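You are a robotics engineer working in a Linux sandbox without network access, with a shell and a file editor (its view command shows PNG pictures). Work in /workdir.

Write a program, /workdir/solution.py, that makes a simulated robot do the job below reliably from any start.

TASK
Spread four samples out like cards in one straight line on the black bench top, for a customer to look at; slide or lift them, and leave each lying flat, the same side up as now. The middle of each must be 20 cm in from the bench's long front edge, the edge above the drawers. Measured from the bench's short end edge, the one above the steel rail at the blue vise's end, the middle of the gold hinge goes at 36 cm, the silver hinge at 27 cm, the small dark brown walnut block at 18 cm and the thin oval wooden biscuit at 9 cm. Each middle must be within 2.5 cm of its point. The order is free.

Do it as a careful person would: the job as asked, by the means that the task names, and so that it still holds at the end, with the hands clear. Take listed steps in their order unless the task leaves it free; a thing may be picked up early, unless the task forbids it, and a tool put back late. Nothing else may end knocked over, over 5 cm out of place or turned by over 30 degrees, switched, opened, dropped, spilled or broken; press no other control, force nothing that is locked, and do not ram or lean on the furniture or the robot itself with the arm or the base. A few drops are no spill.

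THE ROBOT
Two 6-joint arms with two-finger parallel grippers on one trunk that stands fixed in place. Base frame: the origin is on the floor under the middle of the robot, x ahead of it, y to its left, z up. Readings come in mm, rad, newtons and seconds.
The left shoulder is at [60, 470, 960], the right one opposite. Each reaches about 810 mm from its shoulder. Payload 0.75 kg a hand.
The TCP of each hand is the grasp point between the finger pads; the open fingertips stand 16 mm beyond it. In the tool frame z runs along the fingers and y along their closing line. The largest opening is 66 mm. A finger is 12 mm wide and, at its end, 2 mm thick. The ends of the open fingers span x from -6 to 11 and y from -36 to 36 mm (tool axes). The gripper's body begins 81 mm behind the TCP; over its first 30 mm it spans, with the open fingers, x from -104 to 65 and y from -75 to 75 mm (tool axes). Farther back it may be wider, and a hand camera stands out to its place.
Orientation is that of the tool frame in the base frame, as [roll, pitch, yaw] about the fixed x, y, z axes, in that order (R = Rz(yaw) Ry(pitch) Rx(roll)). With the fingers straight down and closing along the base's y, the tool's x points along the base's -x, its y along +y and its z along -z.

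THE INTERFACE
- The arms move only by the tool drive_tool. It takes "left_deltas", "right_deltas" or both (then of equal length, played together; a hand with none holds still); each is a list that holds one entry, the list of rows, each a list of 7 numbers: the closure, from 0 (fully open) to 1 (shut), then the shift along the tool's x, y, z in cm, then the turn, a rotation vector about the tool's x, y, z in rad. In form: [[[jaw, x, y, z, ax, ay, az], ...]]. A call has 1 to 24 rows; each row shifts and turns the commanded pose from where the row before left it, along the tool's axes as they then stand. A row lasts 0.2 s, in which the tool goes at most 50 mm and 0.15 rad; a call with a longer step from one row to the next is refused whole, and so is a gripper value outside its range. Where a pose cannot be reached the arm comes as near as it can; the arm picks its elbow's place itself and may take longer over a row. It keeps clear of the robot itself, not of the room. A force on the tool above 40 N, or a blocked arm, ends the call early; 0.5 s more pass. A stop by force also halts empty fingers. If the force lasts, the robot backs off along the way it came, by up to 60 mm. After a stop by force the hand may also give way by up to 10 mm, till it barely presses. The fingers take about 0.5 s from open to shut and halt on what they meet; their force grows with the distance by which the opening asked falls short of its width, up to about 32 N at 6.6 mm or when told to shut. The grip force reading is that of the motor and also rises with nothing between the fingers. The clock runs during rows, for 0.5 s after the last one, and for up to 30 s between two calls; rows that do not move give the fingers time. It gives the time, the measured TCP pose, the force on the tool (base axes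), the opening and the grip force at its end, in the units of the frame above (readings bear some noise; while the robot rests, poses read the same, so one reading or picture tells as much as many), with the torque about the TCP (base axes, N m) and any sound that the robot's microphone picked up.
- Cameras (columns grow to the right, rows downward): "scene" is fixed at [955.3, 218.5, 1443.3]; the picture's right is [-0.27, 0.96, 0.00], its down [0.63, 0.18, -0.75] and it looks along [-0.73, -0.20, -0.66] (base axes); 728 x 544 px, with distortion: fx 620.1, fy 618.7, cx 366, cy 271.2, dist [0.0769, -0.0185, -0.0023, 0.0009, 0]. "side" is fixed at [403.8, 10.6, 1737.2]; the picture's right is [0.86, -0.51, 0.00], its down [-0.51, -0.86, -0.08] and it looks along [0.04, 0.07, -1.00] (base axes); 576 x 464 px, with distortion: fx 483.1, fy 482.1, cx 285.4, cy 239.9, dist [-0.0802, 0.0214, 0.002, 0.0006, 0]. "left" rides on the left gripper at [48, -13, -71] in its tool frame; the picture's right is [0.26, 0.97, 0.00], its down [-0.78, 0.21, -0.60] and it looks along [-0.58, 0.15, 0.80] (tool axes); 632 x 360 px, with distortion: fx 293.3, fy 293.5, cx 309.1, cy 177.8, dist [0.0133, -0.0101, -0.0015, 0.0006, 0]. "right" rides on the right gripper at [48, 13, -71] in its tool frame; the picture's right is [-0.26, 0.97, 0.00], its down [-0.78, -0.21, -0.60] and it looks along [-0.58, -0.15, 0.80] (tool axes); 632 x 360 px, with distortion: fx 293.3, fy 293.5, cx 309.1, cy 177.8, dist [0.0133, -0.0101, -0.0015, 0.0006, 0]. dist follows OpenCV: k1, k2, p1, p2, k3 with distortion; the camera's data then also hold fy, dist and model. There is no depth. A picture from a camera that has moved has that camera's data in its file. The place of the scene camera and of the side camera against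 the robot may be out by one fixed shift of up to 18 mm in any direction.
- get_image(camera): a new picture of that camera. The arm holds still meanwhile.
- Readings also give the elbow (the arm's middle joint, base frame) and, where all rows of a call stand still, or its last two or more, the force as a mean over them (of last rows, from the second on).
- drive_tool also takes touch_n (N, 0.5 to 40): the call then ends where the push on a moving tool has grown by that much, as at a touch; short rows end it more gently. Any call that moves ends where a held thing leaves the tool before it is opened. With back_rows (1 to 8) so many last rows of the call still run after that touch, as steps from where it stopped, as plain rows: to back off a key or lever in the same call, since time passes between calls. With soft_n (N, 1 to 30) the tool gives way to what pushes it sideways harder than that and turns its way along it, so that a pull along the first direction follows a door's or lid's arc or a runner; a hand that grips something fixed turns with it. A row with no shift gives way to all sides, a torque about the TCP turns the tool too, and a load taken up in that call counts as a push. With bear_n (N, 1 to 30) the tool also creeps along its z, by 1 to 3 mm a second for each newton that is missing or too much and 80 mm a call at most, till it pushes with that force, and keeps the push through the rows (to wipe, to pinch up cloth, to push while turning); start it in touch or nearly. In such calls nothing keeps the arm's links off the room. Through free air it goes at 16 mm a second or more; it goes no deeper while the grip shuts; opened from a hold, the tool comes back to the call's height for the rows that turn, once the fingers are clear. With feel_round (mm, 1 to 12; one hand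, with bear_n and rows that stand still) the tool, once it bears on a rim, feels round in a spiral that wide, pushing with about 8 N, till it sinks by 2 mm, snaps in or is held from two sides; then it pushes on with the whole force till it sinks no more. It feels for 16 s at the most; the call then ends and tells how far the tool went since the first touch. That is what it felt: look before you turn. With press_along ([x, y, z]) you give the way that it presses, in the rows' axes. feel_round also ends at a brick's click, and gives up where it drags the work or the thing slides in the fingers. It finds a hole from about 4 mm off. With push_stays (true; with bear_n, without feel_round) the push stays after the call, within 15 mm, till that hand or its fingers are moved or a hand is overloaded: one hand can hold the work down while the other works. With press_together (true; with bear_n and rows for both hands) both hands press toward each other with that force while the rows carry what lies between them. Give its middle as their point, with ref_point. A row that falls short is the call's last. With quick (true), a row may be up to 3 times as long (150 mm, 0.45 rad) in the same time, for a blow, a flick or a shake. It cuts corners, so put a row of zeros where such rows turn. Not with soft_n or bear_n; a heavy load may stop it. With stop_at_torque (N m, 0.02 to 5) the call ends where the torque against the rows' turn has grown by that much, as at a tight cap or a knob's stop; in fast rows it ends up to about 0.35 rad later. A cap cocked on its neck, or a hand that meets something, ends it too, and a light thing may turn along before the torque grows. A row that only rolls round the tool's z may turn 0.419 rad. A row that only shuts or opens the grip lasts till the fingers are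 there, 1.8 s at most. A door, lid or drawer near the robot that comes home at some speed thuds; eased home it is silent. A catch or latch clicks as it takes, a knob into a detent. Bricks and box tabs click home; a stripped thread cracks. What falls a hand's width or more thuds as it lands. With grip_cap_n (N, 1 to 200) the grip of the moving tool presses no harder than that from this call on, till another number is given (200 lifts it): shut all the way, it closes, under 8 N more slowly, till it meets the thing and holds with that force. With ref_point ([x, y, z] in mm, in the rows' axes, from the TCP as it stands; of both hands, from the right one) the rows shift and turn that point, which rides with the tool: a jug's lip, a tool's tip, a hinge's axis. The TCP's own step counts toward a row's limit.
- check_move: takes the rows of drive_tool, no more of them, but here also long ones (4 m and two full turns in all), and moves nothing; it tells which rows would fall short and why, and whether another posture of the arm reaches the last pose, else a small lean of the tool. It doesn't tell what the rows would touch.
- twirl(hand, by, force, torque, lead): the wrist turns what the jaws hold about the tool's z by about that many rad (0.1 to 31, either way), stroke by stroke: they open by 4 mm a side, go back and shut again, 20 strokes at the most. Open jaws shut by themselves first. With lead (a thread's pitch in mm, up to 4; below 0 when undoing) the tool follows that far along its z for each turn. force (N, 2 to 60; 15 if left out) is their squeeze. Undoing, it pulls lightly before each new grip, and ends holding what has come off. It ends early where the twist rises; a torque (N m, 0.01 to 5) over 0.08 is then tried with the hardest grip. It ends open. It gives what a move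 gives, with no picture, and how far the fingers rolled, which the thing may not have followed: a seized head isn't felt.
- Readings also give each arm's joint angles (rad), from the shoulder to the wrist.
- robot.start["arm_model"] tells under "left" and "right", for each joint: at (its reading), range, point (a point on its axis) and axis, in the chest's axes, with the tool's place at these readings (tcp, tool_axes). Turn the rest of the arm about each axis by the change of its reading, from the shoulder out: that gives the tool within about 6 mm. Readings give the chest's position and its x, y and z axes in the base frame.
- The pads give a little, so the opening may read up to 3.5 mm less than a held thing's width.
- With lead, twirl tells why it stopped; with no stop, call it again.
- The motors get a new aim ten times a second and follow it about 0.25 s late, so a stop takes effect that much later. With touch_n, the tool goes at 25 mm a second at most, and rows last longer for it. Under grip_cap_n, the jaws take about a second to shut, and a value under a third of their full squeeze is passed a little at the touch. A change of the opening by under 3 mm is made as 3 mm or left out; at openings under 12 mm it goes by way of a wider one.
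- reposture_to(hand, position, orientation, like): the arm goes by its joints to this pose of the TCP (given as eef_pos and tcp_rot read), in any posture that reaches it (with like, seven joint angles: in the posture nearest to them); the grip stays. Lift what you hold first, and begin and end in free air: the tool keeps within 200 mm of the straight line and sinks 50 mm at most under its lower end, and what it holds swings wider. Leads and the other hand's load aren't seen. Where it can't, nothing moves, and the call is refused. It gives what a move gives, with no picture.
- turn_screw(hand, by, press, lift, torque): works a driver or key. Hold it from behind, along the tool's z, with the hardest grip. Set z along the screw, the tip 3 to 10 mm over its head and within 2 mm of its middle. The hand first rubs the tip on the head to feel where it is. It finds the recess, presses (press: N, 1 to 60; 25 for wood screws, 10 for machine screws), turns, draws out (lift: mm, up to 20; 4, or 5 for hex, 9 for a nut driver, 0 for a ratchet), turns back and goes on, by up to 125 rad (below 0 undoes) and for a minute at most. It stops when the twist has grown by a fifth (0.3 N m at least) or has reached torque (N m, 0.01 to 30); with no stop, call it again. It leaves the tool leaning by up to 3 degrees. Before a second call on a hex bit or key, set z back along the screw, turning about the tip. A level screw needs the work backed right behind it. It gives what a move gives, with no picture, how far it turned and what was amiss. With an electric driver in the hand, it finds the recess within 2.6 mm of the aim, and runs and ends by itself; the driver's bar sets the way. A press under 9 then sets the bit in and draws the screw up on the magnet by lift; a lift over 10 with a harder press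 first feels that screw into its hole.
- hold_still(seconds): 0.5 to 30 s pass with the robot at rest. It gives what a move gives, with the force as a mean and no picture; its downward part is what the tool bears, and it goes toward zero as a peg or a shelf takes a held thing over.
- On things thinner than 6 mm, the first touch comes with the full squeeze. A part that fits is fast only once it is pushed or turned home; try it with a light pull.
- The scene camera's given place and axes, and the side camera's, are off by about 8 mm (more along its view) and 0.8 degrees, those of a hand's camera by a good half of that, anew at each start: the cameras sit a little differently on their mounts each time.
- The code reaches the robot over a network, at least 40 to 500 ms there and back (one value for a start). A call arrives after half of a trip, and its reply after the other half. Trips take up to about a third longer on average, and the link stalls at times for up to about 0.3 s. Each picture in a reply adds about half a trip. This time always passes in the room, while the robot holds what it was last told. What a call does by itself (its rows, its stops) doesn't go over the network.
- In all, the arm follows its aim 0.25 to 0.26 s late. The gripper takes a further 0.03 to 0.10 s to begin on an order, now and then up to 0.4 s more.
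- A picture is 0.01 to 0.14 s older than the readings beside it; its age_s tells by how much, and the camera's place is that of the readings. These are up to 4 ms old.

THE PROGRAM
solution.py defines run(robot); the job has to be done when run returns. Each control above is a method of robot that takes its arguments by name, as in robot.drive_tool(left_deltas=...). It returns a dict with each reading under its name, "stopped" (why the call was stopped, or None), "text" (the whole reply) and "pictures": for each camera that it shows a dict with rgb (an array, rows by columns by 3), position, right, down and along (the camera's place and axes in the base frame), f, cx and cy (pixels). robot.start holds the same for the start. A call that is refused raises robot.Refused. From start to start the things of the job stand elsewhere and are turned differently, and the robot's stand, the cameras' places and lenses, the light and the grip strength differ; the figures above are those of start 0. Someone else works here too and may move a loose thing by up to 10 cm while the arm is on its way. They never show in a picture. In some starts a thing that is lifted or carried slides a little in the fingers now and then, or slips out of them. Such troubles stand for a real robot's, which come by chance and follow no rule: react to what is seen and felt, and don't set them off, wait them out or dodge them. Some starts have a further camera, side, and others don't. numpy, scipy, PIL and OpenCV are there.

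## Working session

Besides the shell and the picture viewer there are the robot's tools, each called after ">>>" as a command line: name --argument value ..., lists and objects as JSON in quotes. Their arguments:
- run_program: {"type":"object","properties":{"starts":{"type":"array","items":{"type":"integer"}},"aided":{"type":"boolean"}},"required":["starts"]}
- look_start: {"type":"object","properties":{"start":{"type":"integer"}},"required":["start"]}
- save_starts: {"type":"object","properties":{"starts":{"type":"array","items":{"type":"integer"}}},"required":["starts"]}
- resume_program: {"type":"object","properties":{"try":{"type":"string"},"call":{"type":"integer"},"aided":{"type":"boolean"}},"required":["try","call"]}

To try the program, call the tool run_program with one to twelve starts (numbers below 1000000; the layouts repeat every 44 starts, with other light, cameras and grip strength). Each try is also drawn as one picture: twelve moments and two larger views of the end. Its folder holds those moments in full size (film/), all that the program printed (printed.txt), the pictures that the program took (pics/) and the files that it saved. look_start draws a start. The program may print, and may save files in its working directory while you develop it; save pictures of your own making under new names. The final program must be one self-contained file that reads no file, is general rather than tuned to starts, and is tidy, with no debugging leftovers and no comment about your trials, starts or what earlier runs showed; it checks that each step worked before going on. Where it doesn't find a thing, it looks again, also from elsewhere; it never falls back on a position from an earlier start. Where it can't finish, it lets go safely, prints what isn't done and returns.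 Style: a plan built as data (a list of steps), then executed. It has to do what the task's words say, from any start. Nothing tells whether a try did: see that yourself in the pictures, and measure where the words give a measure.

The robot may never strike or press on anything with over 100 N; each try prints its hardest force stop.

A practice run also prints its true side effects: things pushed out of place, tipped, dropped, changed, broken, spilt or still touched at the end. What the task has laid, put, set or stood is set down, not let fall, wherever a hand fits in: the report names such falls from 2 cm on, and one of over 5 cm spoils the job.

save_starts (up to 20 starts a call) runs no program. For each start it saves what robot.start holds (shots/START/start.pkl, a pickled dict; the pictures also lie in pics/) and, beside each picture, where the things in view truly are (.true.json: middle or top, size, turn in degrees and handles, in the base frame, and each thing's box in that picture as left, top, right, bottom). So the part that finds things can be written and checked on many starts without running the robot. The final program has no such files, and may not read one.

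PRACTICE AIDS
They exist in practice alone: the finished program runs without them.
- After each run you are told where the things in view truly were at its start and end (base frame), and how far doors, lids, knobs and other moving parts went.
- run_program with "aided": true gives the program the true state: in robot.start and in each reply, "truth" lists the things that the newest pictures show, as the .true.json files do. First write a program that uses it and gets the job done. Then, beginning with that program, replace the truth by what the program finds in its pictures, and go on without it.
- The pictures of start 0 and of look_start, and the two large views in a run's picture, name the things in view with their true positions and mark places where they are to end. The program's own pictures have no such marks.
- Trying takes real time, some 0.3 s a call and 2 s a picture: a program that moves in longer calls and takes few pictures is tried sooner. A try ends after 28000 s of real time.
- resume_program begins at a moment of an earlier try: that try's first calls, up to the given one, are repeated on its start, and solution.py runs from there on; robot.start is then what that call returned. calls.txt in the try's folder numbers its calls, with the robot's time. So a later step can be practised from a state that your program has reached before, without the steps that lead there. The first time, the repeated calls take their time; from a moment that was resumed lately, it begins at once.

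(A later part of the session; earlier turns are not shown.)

```bash
cd /workdir && cat dev/debug.py dev/mk.sh dev/t5.py dev/lp.py
```

```text
import sys,pickle,time,numpy as np,cv2,traceback
sys.path.insert(0,'/workdir/dev')
U=np.array([1,1])/2**.5; V=np.array([1,-1])/2**.5
def truth_of(r):
    T={}; hs=[t for t in r.get('truth',[]) if t['name']=='hinge']
    for t in r.get('truth',[]):
        n={'joining biscuit':'biscuit'}.get(t['name'],t['name'])
        if n=='hinge':
            if len(hs)<2: continue
            n='gold hinge' if t is hs[0] else 'silver hinge'
        if n in('gold hinge','silver hinge','biscuit','walnut block'):
            y=np.radians(t['yaw']); p=np.array(t['centre'],float)
            if 'hinge' in n: p[:2]-=13.5*np.array([np.cos(y),np.sin(y)])
            T[n]=np.r_[p,t['yaw']]
    return T
class Proxy:
    def __init__(s,robot,core,hide=()):
        s.r=robot; s.start=dict(robot.start); s.start['pictures']={k:v for k,v in robot.start['pictures'].items() if k not in hide}
        s.Refused=robot.Refused; s.log=[]; s.f=open('trace.txt','w'); s.job=None; s.T=truth_of(robot.start); s.n=0; s.C=None; s.core=core; s.step=''
        for t in robot.start.get('truth',[]):
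            if t['name']=='vise crank': s.C=np.round((np.array(t['pivot'][:2])-140*U-360*V)/35.355)*35.355
    def w(s,*a): print(*a,file=s.f,flush=True)
    def uv(s,p): return np.array([(p[:2]-s.C)@U,(p[:2]-s.C)@V])
    def get_image(s,**k):
        r=s.r.get_image(**k); s.n+=1; s.T.update(truth_of(r))
        s.log.append(dict(kind='pic',step=s.step,cam=k['camera'],shot=r['pictures'][k['camera']],readings={a:b for a,b in s.job.readings.items() if a not in('pictures','truth')},T=dict(s.T)))
        return r
    def drive_tool(s,**k):
        r=s.r.drive_tool(**k); s.n+=1
        h='left' if 'left_deltas' in k else 'right'; a=s.job.arms[h]; s.job.readings=r
        s.T.update(truth_of(r)); rows=np.array(k[h+'_deltas'][0]); B=s.job.bench
        t=a.tips; m=B.measures(t[:2]) if B else t[:2]; d=a.aim@rows[:,1:4].sum(0)*10; d=np.r_[d[:2]@U,d[:2]@V,d[2]]
        ax=a.axes; o=f"  #{s.n} t{r['time']:.0f} {h[0]} d({d[0]:.0f},{d[1]:.0f},{d[2]:.0f}){' B' if 'bear_n' in k else ''} tip({m[0]:.1f},{m[1]:.1f},{t[2]-860:.1f}) hd {np.degrees(np.arctan2(-ax[0,1],ax[1,1])):.1f} ln {np.degrees(np.arccos(-ax[2,2])):.1f} lvl {np.degrees(ax[2,1]):.1f} F {np.linalg.norm(r[h+'_force']):.0f} gap {r[h+'_finger_gap']} gf {r[h+'_gripper_force']}"
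        mv=getattr(s,'move',None)
        if mv is not None and s.C is not None and mv.name in s.T and s.step not in('view','survey'):
            q=s.T[mv.name]; u=s.uv(q); o+=f" | T({u[0]:.1f},{u[1]:.1f},{q[2]-860:.0f},{q[3]:.0f})"
        if r['stopped']: o+=' STOP '+str(r['stopped'])
        s.w(o); s.log.append(dict(kind='drive',step=s.step,k=k,r={a:b for a,b in r.items() if a not in('pictures','truth')},T=dict(s.T),tips=t,axes=ax))
        return r
def run_debug(robot,core,hide=()):
    P=Proxy(robot,core,hide); J=core.Job
    init=J.__init__
    def new_init(s,r): P.job=s; init(s,r)
    J.__init__=new_init
    def wrap(name):
        f=getattr(J,name)
        def g(s,*a):
            P.step=name
            if a and hasattr(a[0],'hand'):
                m=P.move=a[0]
                P.w(f'{name} {m.name}'+(f" {m.hand} hd {np.degrees(m.heading):.0f} ln {np.degrees(m.lean):.0f} turn {np.degrees(m.turn):.0f} path {[np.round(s.bench.measures(p)).tolist() for p in m.path]}" if name=='view' else ''))
            else: P.w(name)
            try: return f(s,*a)
            except core.Setback as e: P.w('SETBACK',name,e); raise
        setattr(J,name,g)
    for n in set(sum(core.STEPS.values(),[]))|{'survey'}: wrap(n)
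    note=J.note
    def new_note(s,pics):
        F=note(s,pics); o=f' SEEN[{"".join(p.camera[:2] for p in pics)}]'
        for n,q in F.items():
            m=s.bench.measures(q[:2]); o+=f' {n[0]}({m[0]:.0f},{m[1]:.0f},{np.degrees(q[2]):.0f})'
            if P.C is not None and n in P.T: e=m-P.uv(P.T[n]); o+=f'e({e[0]:.0f},{e[1]:.0f})'
        P.w(o); P.log.append(dict(kind='seen',F=F,fixes=[(p.camera,p.fix) for p in pics],bench=(s.bench.corner,s.bench.heading,s.bench.marks))); return F
    J.note=new_note
    try: core.run(P)
    except Exception: P.w(traceback.format_exc()); raise
    finally:
        if P.C is not None: P.w('FINAL',' '.join(f"{n[0]}({e[0]:.1f},{e[1]:.1f}) yaw {q[3]:.0f}" for n,q in P.T.items() for e in [P.uv(q)-core.SAMPLES[n].goal]),list(P.job.moves_made.values()),'calls',P.n,'mounts',P.job.mounts['left'],P.job.mounts['right'])
        pickle.dump(dict(log=P.log,C=P.C),open('log.pkl','wb'))
#!/bin/bash
# builds a development solution.py: the program plus the logging wrapper
cd /workdir; cp dev/core.py solution.py; cat >> solution.py <<F

_run = run
def run(robot):
    import sys, types
    sys.path.insert(0, '/workdir/dev')
    import debug
    core = types.SimpleNamespace(**{**globals(), 'run': _run})
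    debug.run_debug(robot, core, hide=${1:-()})
F
import sys,pickle,glob; sys.path.insert(0,'/workdir/dev')
from core import *
rows=[];A=[]
for f in sorted(glob.glob('/workdir/runs/007_start*')):
    log=pickle.load(open(f+'/log.pkl','rb')); row=[]
    for cam in ('left','right'):
        X=[(cam,e['r']['pictures'][cam],e['readings']) for e in log if e.get('cam')==cam][:3]
        m=mount_error(X); A.append(m); tcp,R=read_pose(X[0][2],cam); c=Camera(X[0][1],R@m)
        im=np.max([x[1]['rgb'] for x in X],0)[:,:,::-1]; im=(255*(im/255.)**.6).astype(np.uint8)
        for sg in (1,-1):
            px=c.pixels(FINGERTIP*[1,sg,1]@R.T+tcp); q=px[1:3].mean(0).astype(int)
            crop=cv2.resize(im[q[1]-40:q[1]+60,q[0]-50:q[0]+50],None,fx=1.5,fy=1.5,interpolation=cv2.INTER_CUBIC)
            cv2.polylines(crop,[((px-q+[50,40])*1.5).astype(np.int32)],False,(0,255,0)); row.append(crop)
    rows.append(np.hstack(row))
print(np.array(A).reshape(-1,6),np.mean(A,0),np.std(A,0))
cv2.imwrite('/workdir/dev/m1.png',np.hstack([np.vstack(rows[i:i+4]) for i in (0,4,8)]))
import sys,pickle,cv2,numpy as np
# lp.py cols scale run:step:cam:max ...
ims=[]; cols=int(sys.argv[1]); sc=float(sys.argv[2])
for spec in sys.argv[3:]:
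    d,step,cam,sl=spec.split(':'); a,b=map(int,sl.split('-'))
    L=[e for e in pickle.load(open(f'/workdir/runs/{d}/log.pkl','rb'))['log'] if e['kind']=='pic' and step in e['step'] and cam in e['cam']][a:b]
    for e in L:
        im=cv2.resize(e['shot']['rgb'][:,:,::-1],(int(632*sc),int(360*sc)),interpolation=cv2.INTER_AREA)
        cv2.putText(im,f"{d[4:]} {e['step']} {e['cam']} t{e['readings']['time']:.0f}",(5,int(350*sc)),0,0.55,(0,255,255),1); ims.append(im)
while len(ims)%cols: ims.append(np.zeros_like(ims[0]))
cv2.imwrite('/workdir/dev/m1.png',np.vstack([np.hstack(ims[i:i+cols]) for i in range(0,len(ims),cols)]))
```

```bash
cd /workdir && bash dev/mk.sh && ls runs
```

```text
003_start0
004_start0
005_start1
005_start14
005_start4
005_start6
006_start1
006_start6
007_start0
007_start12
007_start17
007_start19
007_start2
007_start23
007_start3
007_start35
007_start39
007_start5
007_start7
007_start9
008_start0
008_start2
```

>>> run_program --starts '[0,2,1,4]' --aided true

```text
start 0: the program ran to its end; ended at 196 s after 161 calls; force stops 0; side effects: none; picture: runs/009_start0/film.png
truly, at the start (base frame, mm): hinge middle [584.0, 184.0, 863.0], turned -45.0 degrees; hinge middle [491.0, 66.0, 863.0], turned 45.0 degrees; walnut block middle [413.0, 112.0, 868.0], turned -45.0 degrees; joining biscuit middle [315.0, 54.0, 862.0], turned -45.0 degrees; vise crank middle [579.0, -98.0, 955.0], turned to 3960.0 degrees (shut 0.0, open 6750.0); vise jaw middle [638.0, -157.0, 972.0], slid to 44.0 (shut 0.0, open 75.0); pine block middle [693.0, 43.0, 892.0], turned -42.0 degrees; shop rag middle [483.0, -299.0, 685.0], its own corners [[379.0, -207.0, 616.0], [564.0, -400.0, 616.0], [581.0, -378.0, 618.0], [396.0, -202.0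, 619.0]], 13% lying open
truly, at the end (base frame, mm): hinge middle [651.0, 137.0, 863.0], turned -45.0 degrees; side bench front strip top [831.0, 442.0, 860.0], turned -45.0 degrees; hinge middle [593.0, 101.0, 863.0], turned 44.0 degrees; walnut block middle [522.0, 20.0, 868.0], turned 40.0 degrees; joining biscuit middle [458.0, -43.0, 862.0], turned -40.0 degrees; vise crank middle [579.0, -98.0, 955.0], turned to 3960.0 degrees (shut 0.0, open 6750.0); vise jaw middle [638.0, -157.0, 972.0], slid to 44.0 (shut 0.0, open 75.0)
truly, parts that move: vise crank turns from 0 (shut) to 6750 (open) degrees: 3960 at the start, 3960 to 3960 on the way, 3960 at the end; vise jaw slides from 0 (shut) to 75 (open) mm: 44 at the start, 44 to 44 on the way, 44 at the end; right top drawer slides from 0 (shut) to 420 (open) mm: 0 at the start, 0 to 0 on the way, 0 at the end; right middle drawer slides from 0 (shut) to 420 (open) mm: 0 at the start, 0 to 0 on the way, 0 at the end
the walnut block does not lie as expected (8 mm off); planning anew
done: the gold hinge lies 5 mm from its point
done: the silver hinge lies 5 mm from its point
done: the biscuit lies 3 mm from its point
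done: the walnut block lies 2 mm from its point

start 2: the program ran to its end; ended at 217 s after 149 calls; force stops 0; side effects: none; picture: runs/009_start2/film.png
truly, at the start (base frame, mm): hinge middle [603.0, 111.0, 863.0], turned -45.0 degrees; side bench front strip top [831.0, 371.0, 860.0], turned -45.0 degrees; hinge middle [484.0, 118.0, 863.0], turned 45.0 degrees; walnut block middle [363.0, 12.0, 868.0], turned -45.0 degrees; joining biscuit middle [346.0, -120.0, 862.0], turned -45.0 degrees; vise crank middle [579.0, -169.0, 955.0], turned to 3960.0 degrees (shut 0.0, open 6750.0); vise jaw middle [638.0, -228.0, 972.0], slid to 44.0 (shut 0.0, open 75.0); pine block middle [693.0, -28.0, 892.0], turned -42.0 degrees
truly, at the end (base frame, mm): hinge middle [656.0, 67.0, 863.0], turned -46.0 degrees; side bench front strip top [831.0, 371.0, 860.0], turned -45.0 degrees; hinge middle [590.0, 22.0, 863.0], turned 44.0 degrees; walnut block middle [522.0, -48.0, 868.0], turned -68.0 degrees; joining biscuit middle [462.0, -117.0, 862.0], turned -48.0 degrees; vise crank middle [579.0, -169.0, 955.0], turned to 3960.0 degrees (shut 0.0, open 6750.0); vise jaw middle [638.0, -228.0, 972.0], slid to 44.0 (shut 0.0, open 75.0)
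truly, parts that move: vise crank turns from 0 (shut) to 6750 (open) degrees: 3960 at the start, 3960 to 3960 on the way, 3960 at the end; vise jaw slides from 0 (shut) to 75 (open) mm: 44 at the start, 44 to 44 on the way, 44 at the end; right top drawer slides from 0 (shut) to 420 (open) mm: 0 at the start, 0 to 0 on the way, 0 at the end; right middle drawer slides from 0 (shut) to 420 (open) mm: 0 at the start, 0 to 0 on the way, 0 at the end
the fingers do not hold the biscuit; planning anew
the biscuit does not lie as expected (8 mm off); planning anew
done: the gold hinge lies 1 mm from its point
done: the silver hinge lies 1 mm from its point
done: the biscuit lies 8 mm from its point
done: the walnut block lies 3 mm from its point

start 1: the program ran to its end; ended at 300 s after 201 calls; force stops 0; side effects: none; picture: runs/009_start1/film.png
truly, at the start (base frame, mm): hinge middle [549.0, 89.0, 863.0], turned -45.0 degrees; side bench front strip top [795.0, 407.0, 860.0], turned -45.0 degrees; hinge middle [448.0, 137.0, 863.0], turned 45.0 degrees; walnut block middle [360.0, 107.0, 868.0], turned -45.0 degrees; joining biscuit middle [315.0, 58.0, 862.0], turned -45.0 degrees; vise crank middle [544.0, -133.0, 955.0], turned to 3960.0 degrees (shut 0.0, open 6750.0); vise jaw middle [603.0, -193.0, 972.0], slid to 44.0 (shut 0.0, open 75.0); pine block middle [658.0, 7.0, 892.0], turned -42.0 degrees
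truly, at the end (base frame, mm): hinge middle [615.0, 105.0, 863.0], turned -47.0 degrees; side bench front strip top [795.0, 407.0, 860.0], turned -45.0 degrees; hinge middle [554.0, 67.0, 863.0], turned 42.0 degrees; walnut block middle [482.0, -16.0, 868.0], turned 38.0 degrees; joining biscuit middle [419.0, -82.0, 862.0], turned -45.0 degrees; vise crank middle [544.0, -133.0, 955.0], turned to 3960.0 degrees (shut 0.0, open 6750.0); vise jaw middle [603.0, -193.0, 972.0], slid to 44.0 (shut 0.0, open 75.0)
truly, parts that move: vise crank turns from 0 (shut) to 6750 (open) degrees: 3960 at the start, 3960 to 3960 on the way, 3960 at the end; vise jaw slides from 0 (shut) to 75 (open) mm: 44 at the start, 44 to 44 on the way, 44 at the end; right top drawer slides from 0 (shut) to 420 (open) mm: 0 at the start, 0 to 0 on the way, 0 at the end
the biscuit does not lie as expected (9 mm off); planning anew
the left arm stopped: stopped in row 1 (left hand): the held thing left the tool; the commanded pose is now the measured one; planning anew
done: the gold hinge lies 1 mm from its point
done: the silver hinge lies 9 mm from its point
done: the biscuit lies 4 mm from its point
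done: the walnut block lies 3 mm from its point

start 4: the program ran to its end; ended at 165 s after 134 calls; force stops 0; side effects: none; picture: runs/009_start4/film.png
truly, at the start (base frame, mm): hinge middle [645.0, 160.0, 863.0], turned -45.0 degrees; side bench front strip top [866.0, 407.0, 860.0], turned -45.0 degrees; hinge middle [511.0, 128.0, 863.0], turned 45.0 degrees; walnut block middle [373.0, 29.0, 868.0], turned -45.0 degrees; joining biscuit middle [412.0, -64.0, 862.0], turned -45.0 degrees; vise crank middle [615.0, -133.0, 955.0], turned to 3960.0 degrees (shut 0.0, open 6750.0); vise jaw middle [674.0, -193.0, 972.0], slid to 44.0 (shut 0.0, open 75.0); pine block middle [728.0, 7.0, 892.0], turned -42.0 degrees
truly, at the end (base frame, mm): hinge middle [687.0, 105.0, 863.0], turned -44.0 degrees; side bench front strip top [866.0, 407.0, 860.0], turned -45.0 degrees; hinge middle [628.0, 66.0, 863.0], turned 46.0 degrees; walnut block middle [559.0, -13.0, 868.0], turned -60.0 degrees; joining biscuit middle [496.0, -81.0, 862.0], turned -45.0 degrees; vise crank middle [615.0, -133.0, 955.0], turned to 3960.0 degrees (shut 0.0, open 6750.0)
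truly, parts that move: vise crank turns from 0 (shut) to 6750 (open) degrees: 3960 at the start, 3960 to 3960 on the way, 3960 at the end; vise jaw slides from 0 (shut) to 75 (open) mm: 44 at the start, 44 to 44 on the way, 44 at the end; right top drawer slides from 0 (shut) to 420 (open) mm: 0 at the start, 0 to 0 on the way, 0 at the end
done: the gold hinge lies 3 mm from its point
done: the silver hinge lies 6 mm from its point
done: the biscuit lies 5 mm from its point
done: the walnut block lies 4 mm from its point
```

```bash
cd /workdir && grep -h FINAL runs/009_*/trace.txt; cat runs/009_start0/trace.txt
```

```text
FINAL g(-2.8,-0.0) yaw -45 s(7.2,-2.3) yaw 44 w(3.3,5.0) yaw 40 b(3.5,4.3) yaw -40 [1, 1, 1, 2] calls 161 mounts [ 0.5 -5.5  2.5] [0.5 3.  2.5]
FINAL g(-0.4,-2.9) yaw -47 s(5.6,-6.3) yaw 42 w(-0.5,2.1) yaw 38 b(-1.7,4.3) yaw -45 [1, 2, 1, 3] calls 201 mounts [-0.5  1.5  5. ] [ -1.5  -4.  -11. ]
FINAL g(1.5,3.0) yaw -46 s(-0.7,1.4) yaw 44 w(5.2,3.1) yaw -68 b(4.0,9.4) yaw -48 [1, 1, 2, 1] calls 149 mounts [ 0.  -0.5  2. ] [-2.5 -1.  13. ]
FINAL g(-0.2,-2.0) yaw -44 s(7.2,-2.4) yaw 46 w(6.1,4.5) yaw -60 b(3.5,8.0) yaw -45 [1, 1, 1, 1] calls 134 mounts [-2.5  0.5  3. ] [-3.  -2.5  5. ]
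survey
  #1 t2 l d(-61,-86,83) tip(262.4,169.0,226.0) hd -44.4 ln 1.1 lvl 0.5 F 9 gap 65.9 gf 0.1
  #2 t4 r d(-16,31,74) tip(331.0,-138.0,215.0) hd 54.8 ln 4.1 lvl 0.0 F 10 gap 65.9 gf 0.1
  #5 t7 l d(206,48,-27) tip(424.1,302.8,207.2) hd -55.7 ln 16.1 lvl -0.1 F 5 gap 65.9 gf 0.1
  #6 t8 r d(28,-138,17) tip(239.2,-35.5,250.6) hd 45.1 ln 1.7 lvl -0.1 F 26 gap 65.9 gf 0.0
  #9 t10 l d(-75,-67,28) tip(327.7,307.3,224.0) hd -48.0 ln 8.1 lvl -0.3 F 15 gap 65.9 gf 0.1
  #10 t12 r d(-110,110,-9) tip(240.0,-183.8,236.3) hd 45.1 ln 3.7 lvl -0.2 F 15 gap 65.9 gf 0.0
 SEEN[siscrilerileleri] g(340,118,45)e(-3,-2) s(178,148,135)e(-2,-2) b(60,35,135)e(-1,0) w(170,63,45)e(-1,1)
view gold hinge left hd -28 ln 36 turn 0 path [[360.0, 200.0]]
  #15 t26 l d(106,157,-83) tip(310.5,15.5,99.4) hd -27.1 ln 35.4 lvl -1.2 F 7 gap 65.9 gf 0.2
confirm gold hinge
 SEEN[leriscsi] g(340,118,45)e(-3,-2) s(178,148,135)e(-2,-2) b(59,33,135)e(-2,-1) w(169,62,45)e(-3,-1)
touch_down gold hinge
  #20 t30 l d(14,64,-53) tip(330.1,73.4,38.8) hd -28.1 ln 37.3 lvl -0.1 F 15 gap 0.0 gf 25.2 | T(343.1,119.3,3,-45)
  #21 t31 l d(10,30,-19) tip(339.9,104.1,19.6) hd -28.1 ln 37.8 lvl 0.3 F 16 gap 0.0 gf 24.6 | T(343.1,119.3,3,-45)
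  #22 t32 l d(-1,-2,-17) tip(338.8,104.0,3.6) hd -28.3 ln 36.3 lvl -0.1 F 14 gap 0.0 gf 24.5 | T(343.1,119.3,3,-45)
  #23 t35 l d(0,0,0) B tip(339.9,108.8,3.5) hd -28.3 ln 37.8 lvl -0.1 F 14 gap 0.0 gf 24.9 | T(344.5,123.6,3,-45)
drag gold hinge
  #24 t37 l d(20,77,0) B tip(363.0,185.4,3.4) hd -28.0 ln 38.3 lvl 0.0 F 22 gap 0.0 gf 24.2 | T(367.1,200.0,3,-45)
  #25 t38 l d(-4,1,0) B tip(363.1,186.1,3.2) hd -27.8 ln 38.3 lvl 0.0 F 14 gap 0.0 gf 25.1 | T(367.8,200.7,3,-45)
  #26 t39 l d(-4,0,-0) B tip(363.0,186.3,3.2) hd -27.7 ln 38.3 lvl 0.3 F 12 gap 0.0 gf 24.7 | T(367.8,200.7,3,-45)
  #27 t39 l d(-4,-0,-0) B tip(358.9,187.3,3.5) hd -27.8 ln 38.3 lvl 0.3 F 15 gap 0.0 gf 24.6 | T(363.6,202.1,3,-45)
withdraw gold hinge
  #28 t41 l d(1,2,45) tip(350.4,185.7,9.0) hd -28.2 ln 38.3 lvl 0.0 F 24 gap 0.0 gf 25.0 | T(357.2,200.0,3,-45)
  #29 t42 l d(0,2,39) tip(352.0,189.2,43.1) hd -27.8 ln 41.2 lvl 0.2 F 10 gap 0.0 gf 25.0 | T(357.2,200.0,3,-45)
  #30 t43 l d(0,0,10) tip(352.0,190.0,51.8) hd -27.8 ln 41.8 lvl 0.3 F 9 gap 0.0 gf 25.1 | T(357.2,200.0,3,-45)
  #31 t44 l d(-20,-85,44) tip(329.5,108.3,106.3) hd -28.7 ln 38.2 lvl -0.3 F 19 gap 65.7 gf 0.0 | T(357.2,200.0,3,-45)
check gold hinge
 SEEN[leriscsi] g(355,199,45)e(-2,-1) s(178,148,135)e(-2,-2) b(59,33,135)e(-2,-1) w(169,62,45)e(-3,-1)
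view silver hinge left hd -42 ln 36 turn 0 path [[270.0, 200.0]]
  #36 t48 l d(-147,-83,-14) tip(175.5,42.9,92.0) hd -41.3 ln 36.0 lvl 0.3 F 17 gap 65.7 gf 0.0
confirm silver hinge
 SEEN[leriscsi] g(355,199,45)e(-2,-1) s(178,148,135)e(-2,-2) b(59,33,135)e(-2,-1) w(169,62,45)e(-3,-1)
touch_down silver hinge
  #41 t53 l d(-11,75,-48) tip(166.4,114.6,52.9) hd -42.2 ln 38.3 lvl -0.1 F 16 gap 0.0 gf 23.1 | T(180.4,150.5,3,45)
  #42 t54 l d(-5,36,-33) tip(161.2,151.0,19.8) hd -41.9 ln 38.1 lvl -0.2 F 18 gap 0.0 gf 23.3 | T(180.4,150.5,3,45)
  #43 t56 l d(0,-2,-18) tip(160.8,149.4,3.4) hd -42.2 ln 36.6 lvl -0.0 F 14 gap 0.0 gf 23.1 | T(180.4,150.5,3,45)
  #44 t58 l d(0,0,0) B tip(160.5,153.1,3.4) hd -42.1 ln 37.7 lvl -0.1 F 13 gap 0.0 gf 23.1 | T(180.4,153.4,3,45)
drag silver hinge
  #45 t61 l d(92,48,0) B tip(244.5,203.3,2.1) hd -42.5 ln 38.4 lvl -0.3 F 22 gap 0.0 gf 22.6 | T(263.1,203.6,3,45)
  #46 t62 l d(8,-2,-0) B tip(251.5,203.0,2.3) hd -42.6 ln 38.5 lvl -0.3 F 15 gap 0.0 gf 23.5 | T(269.5,202.8,3,45)
  #47 t62 l d(1,-2,-0) B tip(251.7,203.0,2.3) hd -42.7 ln 38.5 lvl -0.4 F 14 gap 0.0 gf 23.1 | T(270.2,203.6,3,45)
  #48 t63 l d(1,-2,-0) B tip(251.7,202.8,2.2) hd -42.7 ln 38.8 lvl -0.4 F 24 gap 0.0 gf 23.4 | T(270.9,202.8,3,45)
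withdraw silver hinge
  #49 t65 l d(0,2,46) tip(260.3,196.8,11.8) hd -42.2 ln 38.7 lvl 0.1 F 24 gap 0.0 gf 23.3 | T(277.2,197.7,3,44)
  #50 t66 l d(0,2,36) tip(261.5,199.8,43.0) hd -41.9 ln 41.4 lvl 0.3 F 11 gap 0.0 gf 23.3 | T(277.2,197.7,3,44)
  #51 t67 l d(0,0,10) tip(261.2,200.5,53.3) hd -41.9 ln 42.3 lvl 0.3 F 9 gap 0.0 gf 23.2 | T(277.2,197.7,3,44)
  #52 t68 l d(4,-99,44) tip(264.4,104.0,104.7) hd -41.9 ln 37.7 lvl 0.0 F 18 gap 65.7 gf 0.0 | T(277.2,197.7,3,44)
check silver hinge
 SEEN[leriscsi] g(355,199,45)e(-2,-1) s(274,197,135)e(-3,-1) b(59,33,135)e(-2,-1) w(170,63,45)e(-1,1)
view biscuit left hd 315 ln 36 turn 0 path [[90.0, 200.0]]
  #57 t73 l d(-201,-178,-12) tip(61.5,-72.1,95.3) hd -45.2 ln 36.8 lvl 0.7 F 14 gap 65.7 gf 0.0
confirm biscuit
 SEEN[leriscsi] g(355,199,45)e(-2,-1) s(274,197,135)e(-3,-1) b(60,35,135)e(-1,0) w(169,62,45)e(-3,-1)
touch_down biscuit
  #62 t78 l d(-4,78,-48) tip(60.3,0.1,44.8) hd -45.1 ln 38.4 lvl -0.4 F 13 gap 41.8 gf 0.0 | T(60.9,34.6,2,-45)
  #63 t79 l d(-1,38,-25) tip(59.8,36.5,22.7) hd -45.0 ln 37.8 lvl -0.8 F 14 gap 41.8 gf 0.0 | T(60.9,34.6,2,-45)
  #64 t80 l d(1,-4,-22) tip(60.1,35.3,0.8) hd -45.1 ln 35.7 lvl -0.3 F 9 gap 41.8 gf 0.1 | T(60.9,34.6,2,-45)
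  #65 t83 l d(0,0,0) B tip(59.5,38.4,0.3) hd -44.9 ln 36.5 lvl -0.6 F 17 gap 41.8 gf 0.2 | T(60.9,34.6,2,-45)
grip biscuit
  #66 t86 l d(0,0,0) tip(62.4,40.5,0.2) hd -45.2 ln 36.8 lvl -0.4 F 10 gap 21.2 gf 15.6 | T(67.3,35.3,2,-38)
carry biscuit
  #67 t87 l d(-0,1,10) tip(61.1,39.9,0.4) hd -45.1 ln 36.8 lvl -0.3 F 2 gap 21.2 gf 15.4 | T(65.9,35.3,2,-38)
  #68 t88 l d(-0,1,10) tip(61.0,39.7,0.8) hd -44.6 ln 36.7 lvl -0.7 F 11 gap 21.2 gf 14.9 | T(65.9,33.8,3,-37)
  #69 t89 l d(-0,1,10) tip(59.9,40.3,8.6) hd -45.0 ln 37.5 lvl -0.8 F 10 gap 21.2 gf 15.3 | T(64.5,35.3,10,-38)
  #70 t90 l d(4,26,3) tip(60.6,66.3,25.7) hd -45.2 ln 38.7 lvl -0.9 F 15 gap 21.2 gf 15.2 | T(65.2,61.4,27,-38)
  #71 t91 l d(7,23,-15) tip(67.9,89.3,10.9) hd -45.1 ln 37.2 lvl -0.4 F 16 gap 21.2 gf 15.2 | T(72.2,84.1,12,-38)
  #72 t93 l d(5,24,0) tip(73.9,112.5,9.8) hd -44.8 ln 37.2 lvl -0.3 F 17 gap 21.2 gf 15.3 | T(77.9,106.7,11,-38)
  #73 t94 l d(3,24,1) tip(74.8,136.4,12.6) hd -45.1 ln 36.8 lvl -0.1 F 19 gap 21.2 gf 15.2 | T(78.6,130.0,14,-39)
  #74 t95 l d(6,24,-1) tip(81.7,160.9,9.9) hd -44.8 ln 37.2 lvl -0.2 F 19 gap 21.2 gf 15.2 | T(85.0,154.8,11,-38)
  #75 t96 l d(4,23,1) tip(85.1,183.4,11.5) hd -44.8 ln 37.2 lvl -0.1 F 21 gap 21.2 gf 15.4 | T(88.5,176.7,13,-39)
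  #76 t97 l d(5,24,-0) tip(90.6,208.7,11.2) hd -45.1 ln 36.8 lvl -0.3 F 24 gap 21.2 gf 15.0 | T(94.2,202.1,13,-39)
set_down biscuit
  #77 t98 l d(0,-1,-11) tip(90.8,207.6,0.4) hd -45.4 ln 35.6 lvl -0.1 F 24 gap 21.2 gf 15.2 | T(93.5,201.4,3,-39)
  #78 t101 l d(0,0,0) B tip(90.2,211.3,0.2) hd -45.5 ln 36.7 lvl -0.2 F 12 gap 21.2 gf 15.9 | T(93.5,204.3,2,-40)
  #79 t103 l d(0,0,0) tip(87.5,210.6,0.5) hd -45.6 ln 36.6 lvl -0.3 F 10 gap 42.2 gf 0.0 | T(93.5,204.3,2,-40)
withdraw biscuit
  #80 t104 l d(-0,2,48) tip(91.1,210.5,9.4) hd -45.2 ln 37.4 lvl -0.2 F 9 gap 42.2 gf 0.1 | T(93.5,204.3,2,-40)
  #81 t105 l d(-0,2,39) tip(90.4,215.1,45.6) hd -45.2 ln 40.6 lvl -0.6 F 10 gap 42.2 gf 0.1 | T(93.5,204.3,2,-40)
  #82 t107 l d(-1,-115,50) tip(92.7,103.0,105.9) hd -44.7 ln 37.9 lvl -0.3 F 18 gap 65.9 gf 0.0 | T(93.5,204.3,2,-40)
check biscuit
 SEEN[leriscsi] g(355,199,45)e(-2,-1) s(274,197,135)e(-3,-1) b(92,203,140)e(-2,-1) w(167,63,45)e(-4,1)
view walnut block left hd 233 ln 36 turn 75 path [[180.0, 200.0]]
  #87 t113 l d(151,79,-13) tip(264.4,44.3,103.9) hd -127.0 ln 38.7 lvl 0.0 F 23 gap 65.9 gf 0.0
confirm walnut block
 SEEN[leriscsi] g(355,199,45)e(-2,-1) s(274,197,135)e(-3,-1) b(92,203,140)e(-2,-1) w(169,62,45)e(-3,-1)
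touch_down walnut block
  #92 t117 l d(-59,17,-60) tip(199.7,63.8,53.7) hd -127.1 ln 35.8 lvl 3.4 F 12 gap 50.0 gf 0.0 | T(171.2,62.8,8,-45)
  #93 t118 l d(-30,4,-22) tip(170.5,67.0,35.6) hd -127.2 ln 35.4 lvl 3.9 F 8 gap 50.0 gf 0.0 | T(171.2,62.8,8,-45)
  #94 t120 l d(-1,-6,-35) tip(168.3,61.1,2.5) hd -127.1 ln 35.5 lvl 0.3 F 5 gap 50.0 gf 0.0 | T(171.2,62.8,8,-45)
  #95 t122 l d(0,0,0) B tip(168.3,61.6,2.0) hd -127.3 ln 35.7 lvl 0.6 F 11 gap 49.1 gf 0.1 | T(171.2,62.8,8,-45)
grip walnut block
  #96 t125 l d(0,0,0) tip(168.4,63.0,1.7) hd -126.9 ln 35.9 lvl 0.6 F 8 gap 29.2 gf 19.1 | T(172.6,67.1,8,-36)
carry walnut block
  #97 t126 l d(0,1,10) tip(168.4,63.0,1.7) hd -126.9 ln 35.9 lvl 0.6 F 5 gap 29.2 gf 19.1 | T(172.6,67.1,8,-36)
  #98 t127 l d(0,1,10) tip(168.4,62.9,1.8) hd -126.7 ln 35.9 lvl 0.4 F 7 gap 29.2 gf 18.9 | T(172.6,67.1,8,-36)
  #99 t128 l d(0,1,10) tip(169.2,64.3,9.7) hd -127.0 ln 35.5 lvl 1.5 F 17 gap 29.2 gf 18.7 | T(172.6,68.5,16,-36)
  #100 t129 l d(5,21,3) tip(172.0,80.9,10.7) hd -116.7 ln 35.9 lvl 0.1 F 7 gap 29.8 gf 0.3 | T(176.9,85.5,17,-26)
  #101 t130 l d(4,23,3) tip(171.5,105.2,12.9) hd -105.6 ln 36.0 lvl 0.5 F 7 gap 29.2 gf 16.9 | T(176.9,109.5,14,-15)
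  #102 t131 l d(5,18,0) tip(175.5,127.6,14.5) hd -94.8 ln 36.9 lvl 1.0 F 18 gap 29.2 gf 17.3 | T(181.8,131.4,15,-4)
  #103 t132 l d(2,16,-2) tip(175.5,143.4,14.1) hd -84.1 ln 36.5 lvl 0.3 F 15 gap 29.2 gf 17.2 | T(182.5,146.3,14,6)
  #104 t133 l d(4,19,-1) tip(176.4,161.5,22.1) hd -73.1 ln 36.8 lvl 0.3 F 16 gap 29.2 gf 16.9 | T(183.3,164.0,20,17)
  #105 t134 l d(5,21,-9) tip(177.8,183.0,17.8) hd -62.7 ln 37.2 lvl 0.2 F 20 gap 29.2 gf 16.9 | T(186.1,185.2,15,28)
  #106 t136 l d(5,19,-5) tip(180.8,203.8,14.0) hd -51.8 ln 36.6 lvl 0.1 F 24 gap 29.2 gf 16.8 | T(190.3,205.0,9,39)
set_down walnut block
  #107 t137 l d(-0,-2,-12) tip(180.8,204.1,12.4) hd -51.6 ln 36.6 lvl -0.1 F 22 gap 29.2 gf 16.9 | T(190.3,205.0,8,39)
  #108 t138 l d(-0,-1,-10) tip(180.9,206.3,12.0) hd -51.8 ln 36.8 lvl -0.2 F 24 gap 29.2 gf 17.0 | T(189.6,207.1,8,39)
  #109 t139 l d(-0,-1,-10) tip(180.8,207.8,10.2) hd -51.5 ln 36.7 lvl -0.1 F 24 gap 29.4 gf 17.6 | T(190.3,207.8,8,39)
  #110 t141 l d(0,0,0) B tip(180.7,207.7,9.9) hd -51.4 ln 36.4 lvl -0.2 F 17 gap 29.2 gf 16.8 | T(190.3,207.8,8,39)
  #111 t143 l d(0,0,0) tip(180.8,207.7,9.9) hd -51.5 ln 36.4 lvl -0.1 F 5 gap 50.2 gf 0.1 | T(190.3,207.8,8,39)
withdraw walnut block
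  #112 t144 l d(0,2,38) tip(179.9,203.4,8.8) hd -51.3 ln 38.7 lvl 0.1 F 27 gap 50.2 gf 0.1 | T(190.3,207.8,8,39)
  #113 t146 l d(0,2,39) tip(180.9,206.0,43.9) hd -51.0 ln 41.9 lvl 0.6 F 15 gap 50.2 gf 0.1 | T(190.3,207.8,8,39)
  #114 t146 l d(0,0,10) tip(181.2,206.4,55.0) hd -50.9 ln 42.8 lvl 0.9 F 26 gap 50.2 gf 0.1 | T(190.3,207.8,8,39)
  #115 t148 l d(13,-104,43) tip(188.8,99.1,93.1) hd -52.7 ln 37.3 lvl 0.1 F 17 gap 65.9 gf 0.0 | T(190.3,207.8,8,39)
check walnut block
 SEEN[leriscsi] g(355,199,45)e(-2,-1) s(274,197,135)e(-3,-1) b(92,203,140)e(-2,-1) w(186,205,130)e(-4,-3)
SETBACK check the walnut block does not lie as expected (8 mm off)
view walnut block left hd 310 ln 36 turn 0 path [[180.0, 200.0]]
  #120 t151 l d(3,2,4) tip(195.9,97.8,87.6) hd -50.2 ln 35.1 lvl 0.0 F 16 gap 65.9 gf 0.1
confirm walnut block
 SEEN[leriscsi] g(355,199,45)e(-2,-1) s(274,197,135)e(-3,-1) b(92,203,140)e(-2,-1) w(186,208,130)e(-4,-0)
touch_down walnut block
  #125 t156 l d(-6,80,-35) tip(194.9,176.5,68.2) hd -49.4 ln 40.0 lvl 0.3 F 16 gap 50.0 gf 0.0 | T(190.3,207.8,8,39)
  #126 t157 l d(-8,35,-37) tip(186.1,214.4,34.7) hd -49.8 ln 39.1 lvl 0.4 F 24 gap 50.0 gf 0.0 | T(190.3,207.8,8,39)
  #127 t159 l d(-0,-4,-34) tip(184.7,213.7,1.2) hd -50.2 ln 36.3 lvl 0.1 F 25 gap 50.0 gf 0.0 | T(190.3,207.8,8,39)
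  #128 t162 l d(0,0,0) B tip(184.7,216.7,0.8) hd -50.3 ln 36.9 lvl -0.0 F 15 gap 49.8 gf 0.1 | T(190.3,207.8,8,39)
grip walnut block
  #129 t164 l d(0,0,0) tip(185.4,218.4,1.1) hd -50.1 ln 37.1 lvl 0.2 F 15 gap 29.2 gf 15.6 | T(191.0,208.5,8,40)
carry walnut block
  #130 t166 l d(0,1,10) tip(185.4,218.9,1.2) hd -50.0 ln 37.2 lvl 0.2 F 13 gap 29.2 gf 16.2 | T(191.0,208.5,8,40)
  #131 t166 l d(0,1,10) tip(185.4,218.9,1.2) hd -50.0 ln 37.3 lvl 0.2 F 17 gap 29.2 gf 15.7 | T(191.0,208.5,8,40)
  #132 t168 l d(0,1,10) tip(186.0,217.6,1.0) hd -49.9 ln 37.2 lvl 0.4 F 26 gap 29.2 gf 16.0 | T(191.7,207.8,8,40)
  #133 t168 l d(0,1,10) tip(185.5,217.7,6.6) hd -49.9 ln 37.6 lvl 0.3 F 21 gap 29.2 gf 15.6 | T(191.7,207.8,14,40)
  #134 t169 l d(-3,-2,5) tip(184.0,214.5,9.8) hd -50.2 ln 37.0 lvl 0.4 F 12 gap 29.2 gf 15.6 | T(189.6,204.3,17,40)
  #135 t170 l d(-5,-2,2) tip(178.6,212.9,13.3) hd -50.0 ln 36.9 lvl 0.1 F 28 gap 29.2 gf 15.1 | T(184.0,202.8,20,40)
set_down walnut block
  #136 t171 l d(-0,-2,-12) tip(178.1,212.8,13.3) hd -49.8 ln 36.9 lvl 0.2 F 11 gap 29.2 gf 15.8 | T(183.3,203.6,20,40)
  #137 t173 l d(-0,-2,-12) tip(177.7,212.5,12.3) hd -49.8 ln 36.9 lvl 0.0 F 5 gap 29.2 gf 15.7 | T(182.5,202.8,19,40)
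  #138 t174 l d(-0,-1,-11) tip(177.5,210.7,1.5) hd -49.9 ln 35.9 lvl -0.0 F 17 gap 29.2 gf 15.7 | T(182.5,201.4,9,40)
  #139 t176 l d(0,0,0) B tip(177.9,214.0,1.1) hd -49.8 ln 36.8 lvl 0.1 F 15 gap 29.2 gf 15.1 | T(184.0,204.3,8,40)
  #140 t178 l d(0,0,0) tip(177.9,214.0,1.2) hd -49.8 ln 36.8 lvl 0.2 F 6 gap 50.2 gf 0.1 | T(183.3,205.0,8,40)
withdraw walnut block
  #141 t180 l d(0,2,47) tip(177.3,212.8,12.8) hd -50.1 ln 37.9 lvl 0.2 F 22 gap 50.2 gf 0.1 | T(183.3,205.0,8,40)
  #142 t181 l d(0,2,35) tip(176.7,214.7,48.0) hd -50.0 ln 41.0 lvl 0.4 F 18 gap 50.2 gf 0.1 | T(183.3,205.0,8,40)
  #143 t182 l d(12,-114,48) tip(185.1,98.8,92.6) hd -50.0 ln 37.2 lvl 0.3 F 17 gap 65.9 gf 0.1 | T(183.3,205.0,8,40)
check walnut block
 SEEN[leriscsi] g(355,199,45)e(-2,-1) s(274,197,135)e(-3,-1) b(92,203,140)e(-2,-1) w(179,203,130)e(-4,-2)
survey
  #148 t187 l d(-91,-108,188) tip(106.9,-96.3,226.5) hd -45.4 ln 0.4 lvl -0.4 F 9 gap 65.9 gf 0.1
  #149 t188 r d(99,16,-15) tip(-69.7,177.6,226.8) hd 54.7 ln 4.7 lvl 0.1 F 18 gap 65.9 gf 0.1
  #152 t191 l d(204,57,-25) tip(314.2,-65.2,207.9) hd -54.9 ln 16.2 lvl 0.1 F 10 gap 65.9 gf 0.0
  #153 t192 r d(32,-136,5) tip(-50.3,40.6,235.1) hd 45.2 ln 0.5 lvl -0.3 F 27 gap 65.9 gf 0.1
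  #156 t194 l d(-75,-69,27) tip(247.4,-136.1,220.9) hd -48.5 ln 8.0 lvl -0.8 F 15 gap 65.9 gf 0.1
  #157 t196 r d(-117,111,4) tip(-163.4,149.1,237.4) hd 44.8 ln 3.8 lvl -0.1 F 15 gap 65.9 gf 0.1
 SEEN[lerilerileriscsi] g(355,199,45)e(-2,-1) s(274,197,135)e(-3,-1) b(92,203,140)e(-2,-1) w(181,202,130)e(-2,-3)
FINAL g(-2.8,-0.0) yaw -45 s(7.2,-2.3) yaw 44 w(3.3,5.0) yaw 40 b(3.5,4.3) yaw -40 [1, 1, 1, 2] calls 161 mounts [ 0.5 -5.5  2.5] [0.5 3.  2.5]
```

View /workdir/runs/009_start0/film.png

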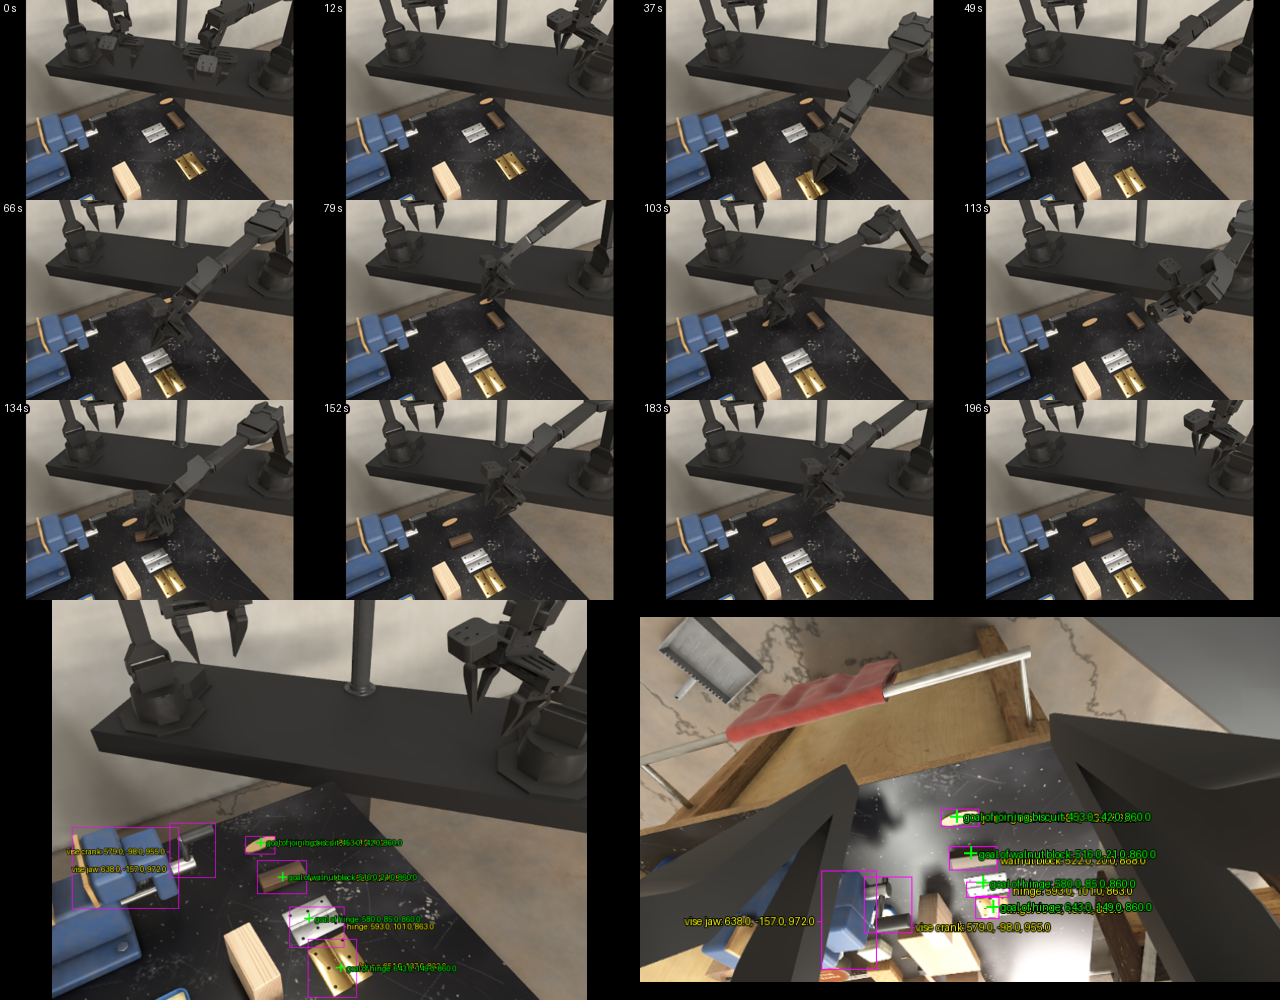

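```bash
cd /workdir && for s in 1 2 4; do echo == $s; awk '/^touch_down.*hinge/{p=1} /^check/{p=0} p' runs/009_start$s/trace.txt | sed -e 's/ hd .* F / F /' -e 's/ gap.*|/ |/' | grep -v '^[a-z]' | awk '/ B /{print prev; print; prev=""; after=1; next} after{print; after=0; print "--"; next} {prev=$0}' | grep -v '^$'; done
```

```text
== 1
  #22 t40 l d(-0,-2,-18) tip(303.7,149.8,4.6) F 8 | T(301.1,161.8,3,-45)
  #23 t42 l d(0,0,0) B tip(304.4,153.7,3.7) F 9 | T(301.8,165.3,3,-45)
  #24 t44 l d(56,33,-0) B tip(356.2,187.1,3.0) F 19 | T(353.7,198.5,3,-46)
  #25 t45 l d(5,-1,-0) B tip(361.0,186.7,3.2) F 18 | T(357.9,198.5,3,-46)
  #26 t47 l d(0,2,45) tip(365.3,184.7,9.3) F 11 | T(359.6,197.1,3,-47)
--
  #40 t65 l d(-0,-3,-18) tip(235.0,72.9,3.6) F 14 | T(250.2,69.9,3,45)
  #41 t68 l d(0,0,0) B tip(234.9,76.6,3.6) F 11 | T(250.9,73.4,3,45)
  #42 t69 l d(18,1,-0) B tip(247.6,77.3,3.3) F 15 | T(262.9,74.2,3,45)
  #43 t72 l d(5,125,-0) B tip(257.9,204.1,3.0) F 20 | T(272.8,201.4,3,45)
  #44 t74 l d(-5,-1,0) B tip(258.0,204.5,3.0) F 11 | T(272.8,201.4,3,45)
  #45 t75 l d(-5,-2,0) B tip(257.4,204.6,3.1) F 22 | T(272.1,202.1,4,45)
  #46 t76 l d(-4,-2,0) B tip(253.7,203.3,3.0) F 22 | T(269.3,200.7,3,45)
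  #47 t78 l d(0,2,45) tip(246.7,198.6,14.5) F 19 | T(262.2,196.2,3,44)
--
  #125 t195 l d(-0,-2,-17) tip(246.6,199.1,4.9) F 6 | T(262.2,196.2,3,44)
  #126 t198 l d(0,0,0) B tip(246.4,202.4,4.0) F 15 | T(262.9,198.4,3,44)
  #127 t199 l d(7,-1,0) B tip(246.6,202.8,3.9) F 9 | T(262.9,198.4,3,44)
  #128 t200 l d(7,-1,0) B tip(251.4,203.1,3.9) F 15 | T(267.8,199.1,3,44)
  #129 t201 l d(2,-1,0) B tip(251.4,203.0,3.8) F 21 | T(267.8,199.1,3,44)
  #130 t202 l d(2,-1,0) B tip(252.5,202.5,3.6) F 22 | T(268.5,198.4,3,44)
  #131 t204 l d(0,2,45) tip(261.3,196.6,14.4) F 23 | T(275.6,193.7,3,42)
--
== 2
  #22 t37 l d(-1,-2,-19) tip(355.2,115.9,3.6) F 17 | T(354.9,134.4,3,-45)
  #23 t40 l d(0,0,0) B tip(355.7,119.1,3.4) F 14 | T(356.3,137.2,3,-45)
  #24 t42 l d(6,65,0) B tip(362.9,185.0,3.0) F 23 | T(361.5,203.0,3,-46)
  #25 t43 l d(0,2,45) tip(361.3,185.4,5.0) F 24 | T(361.5,203.0,3,-46)
--
  #40 t60 l d(-0,-3,-18) tip(243.8,60.5,4.4) F 10 | T(262.2,58.8,3,45)
  #41 t63 l d(0,0,0) B tip(243.9,63.3,3.9) F 11 | T(262.2,61.6,3,45)
  #42 t66 l d(9,139,0) B tip(252.6,203.3,3.3) F 25 | T(269.3,201.4,3,44)
  #43 t67 l d(0,2,45) tip(252.2,203.6,4.7) F 28 | T(269.3,201.4,3,44)
--
== 4
  #22 t33 l d(-1,-2,-18) tip(366.6,115.8,4.3) F 19 | T(369.2,129.4,3,-45)
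  #23 t35 l d(0,0,0) B tip(368.4,119.6,4.1) F 11 | T(369.9,133.0,3,-45)
  #24 t37 l d(-8,66,0) B tip(365.4,185.0,3.4) F 27 | T(369.0,198.7,3,-44)
  #25 t38 l d(-6,1,-0) B tip(364.8,185.6,3.7) F 12 | T(368.3,199.5,3,-44)
  #26 t39 l d(-5,0,-0) B tip(358.5,187.5,3.7) F 19 | T(362.6,200.9,3,-44)
  #27 t40 l d(1,-2,-0) B tip(358.6,187.5,3.6) F 28 | T(362.6,200.9,3,-44)
  #28 t41 l d(0,2,44) tip(353.6,184.3,5.7) F 27 | T(359.8,198.0,3,-44)
--
  #43 t56 l d(-0,-3,-19) tip(220.2,71.6,4.3) F 16 | T(238.3,70.8,3,45)
  #44 t59 l d(0,0,0) B tip(220.2,75.4,3.7) F 15 | T(238.3,75.1,3,45)
  #45 t62 l d(34,127,0) B tip(249.5,204.4,4.3) F 27 | T(270.9,202.6,3,46)
  #46 t63 l d(3,-2,0) B tip(249.6,204.7,4.3) F 12 | T(270.9,202.6,3,46)
  #47 t64 l d(3,-2,-0) B tip(249.8,204.8,4.3) F 28 | T(270.2,203.3,3,46)
  #48 t64 l d(3,-2,-0) B tip(251.3,203.0,4.3) F 28 | T(272.3,201.2,3,46)
  #49 t66 l d(0,2,44) tip(258.4,197.5,4.9) F 25 | T(277.2,197.6,3,46)
--
```

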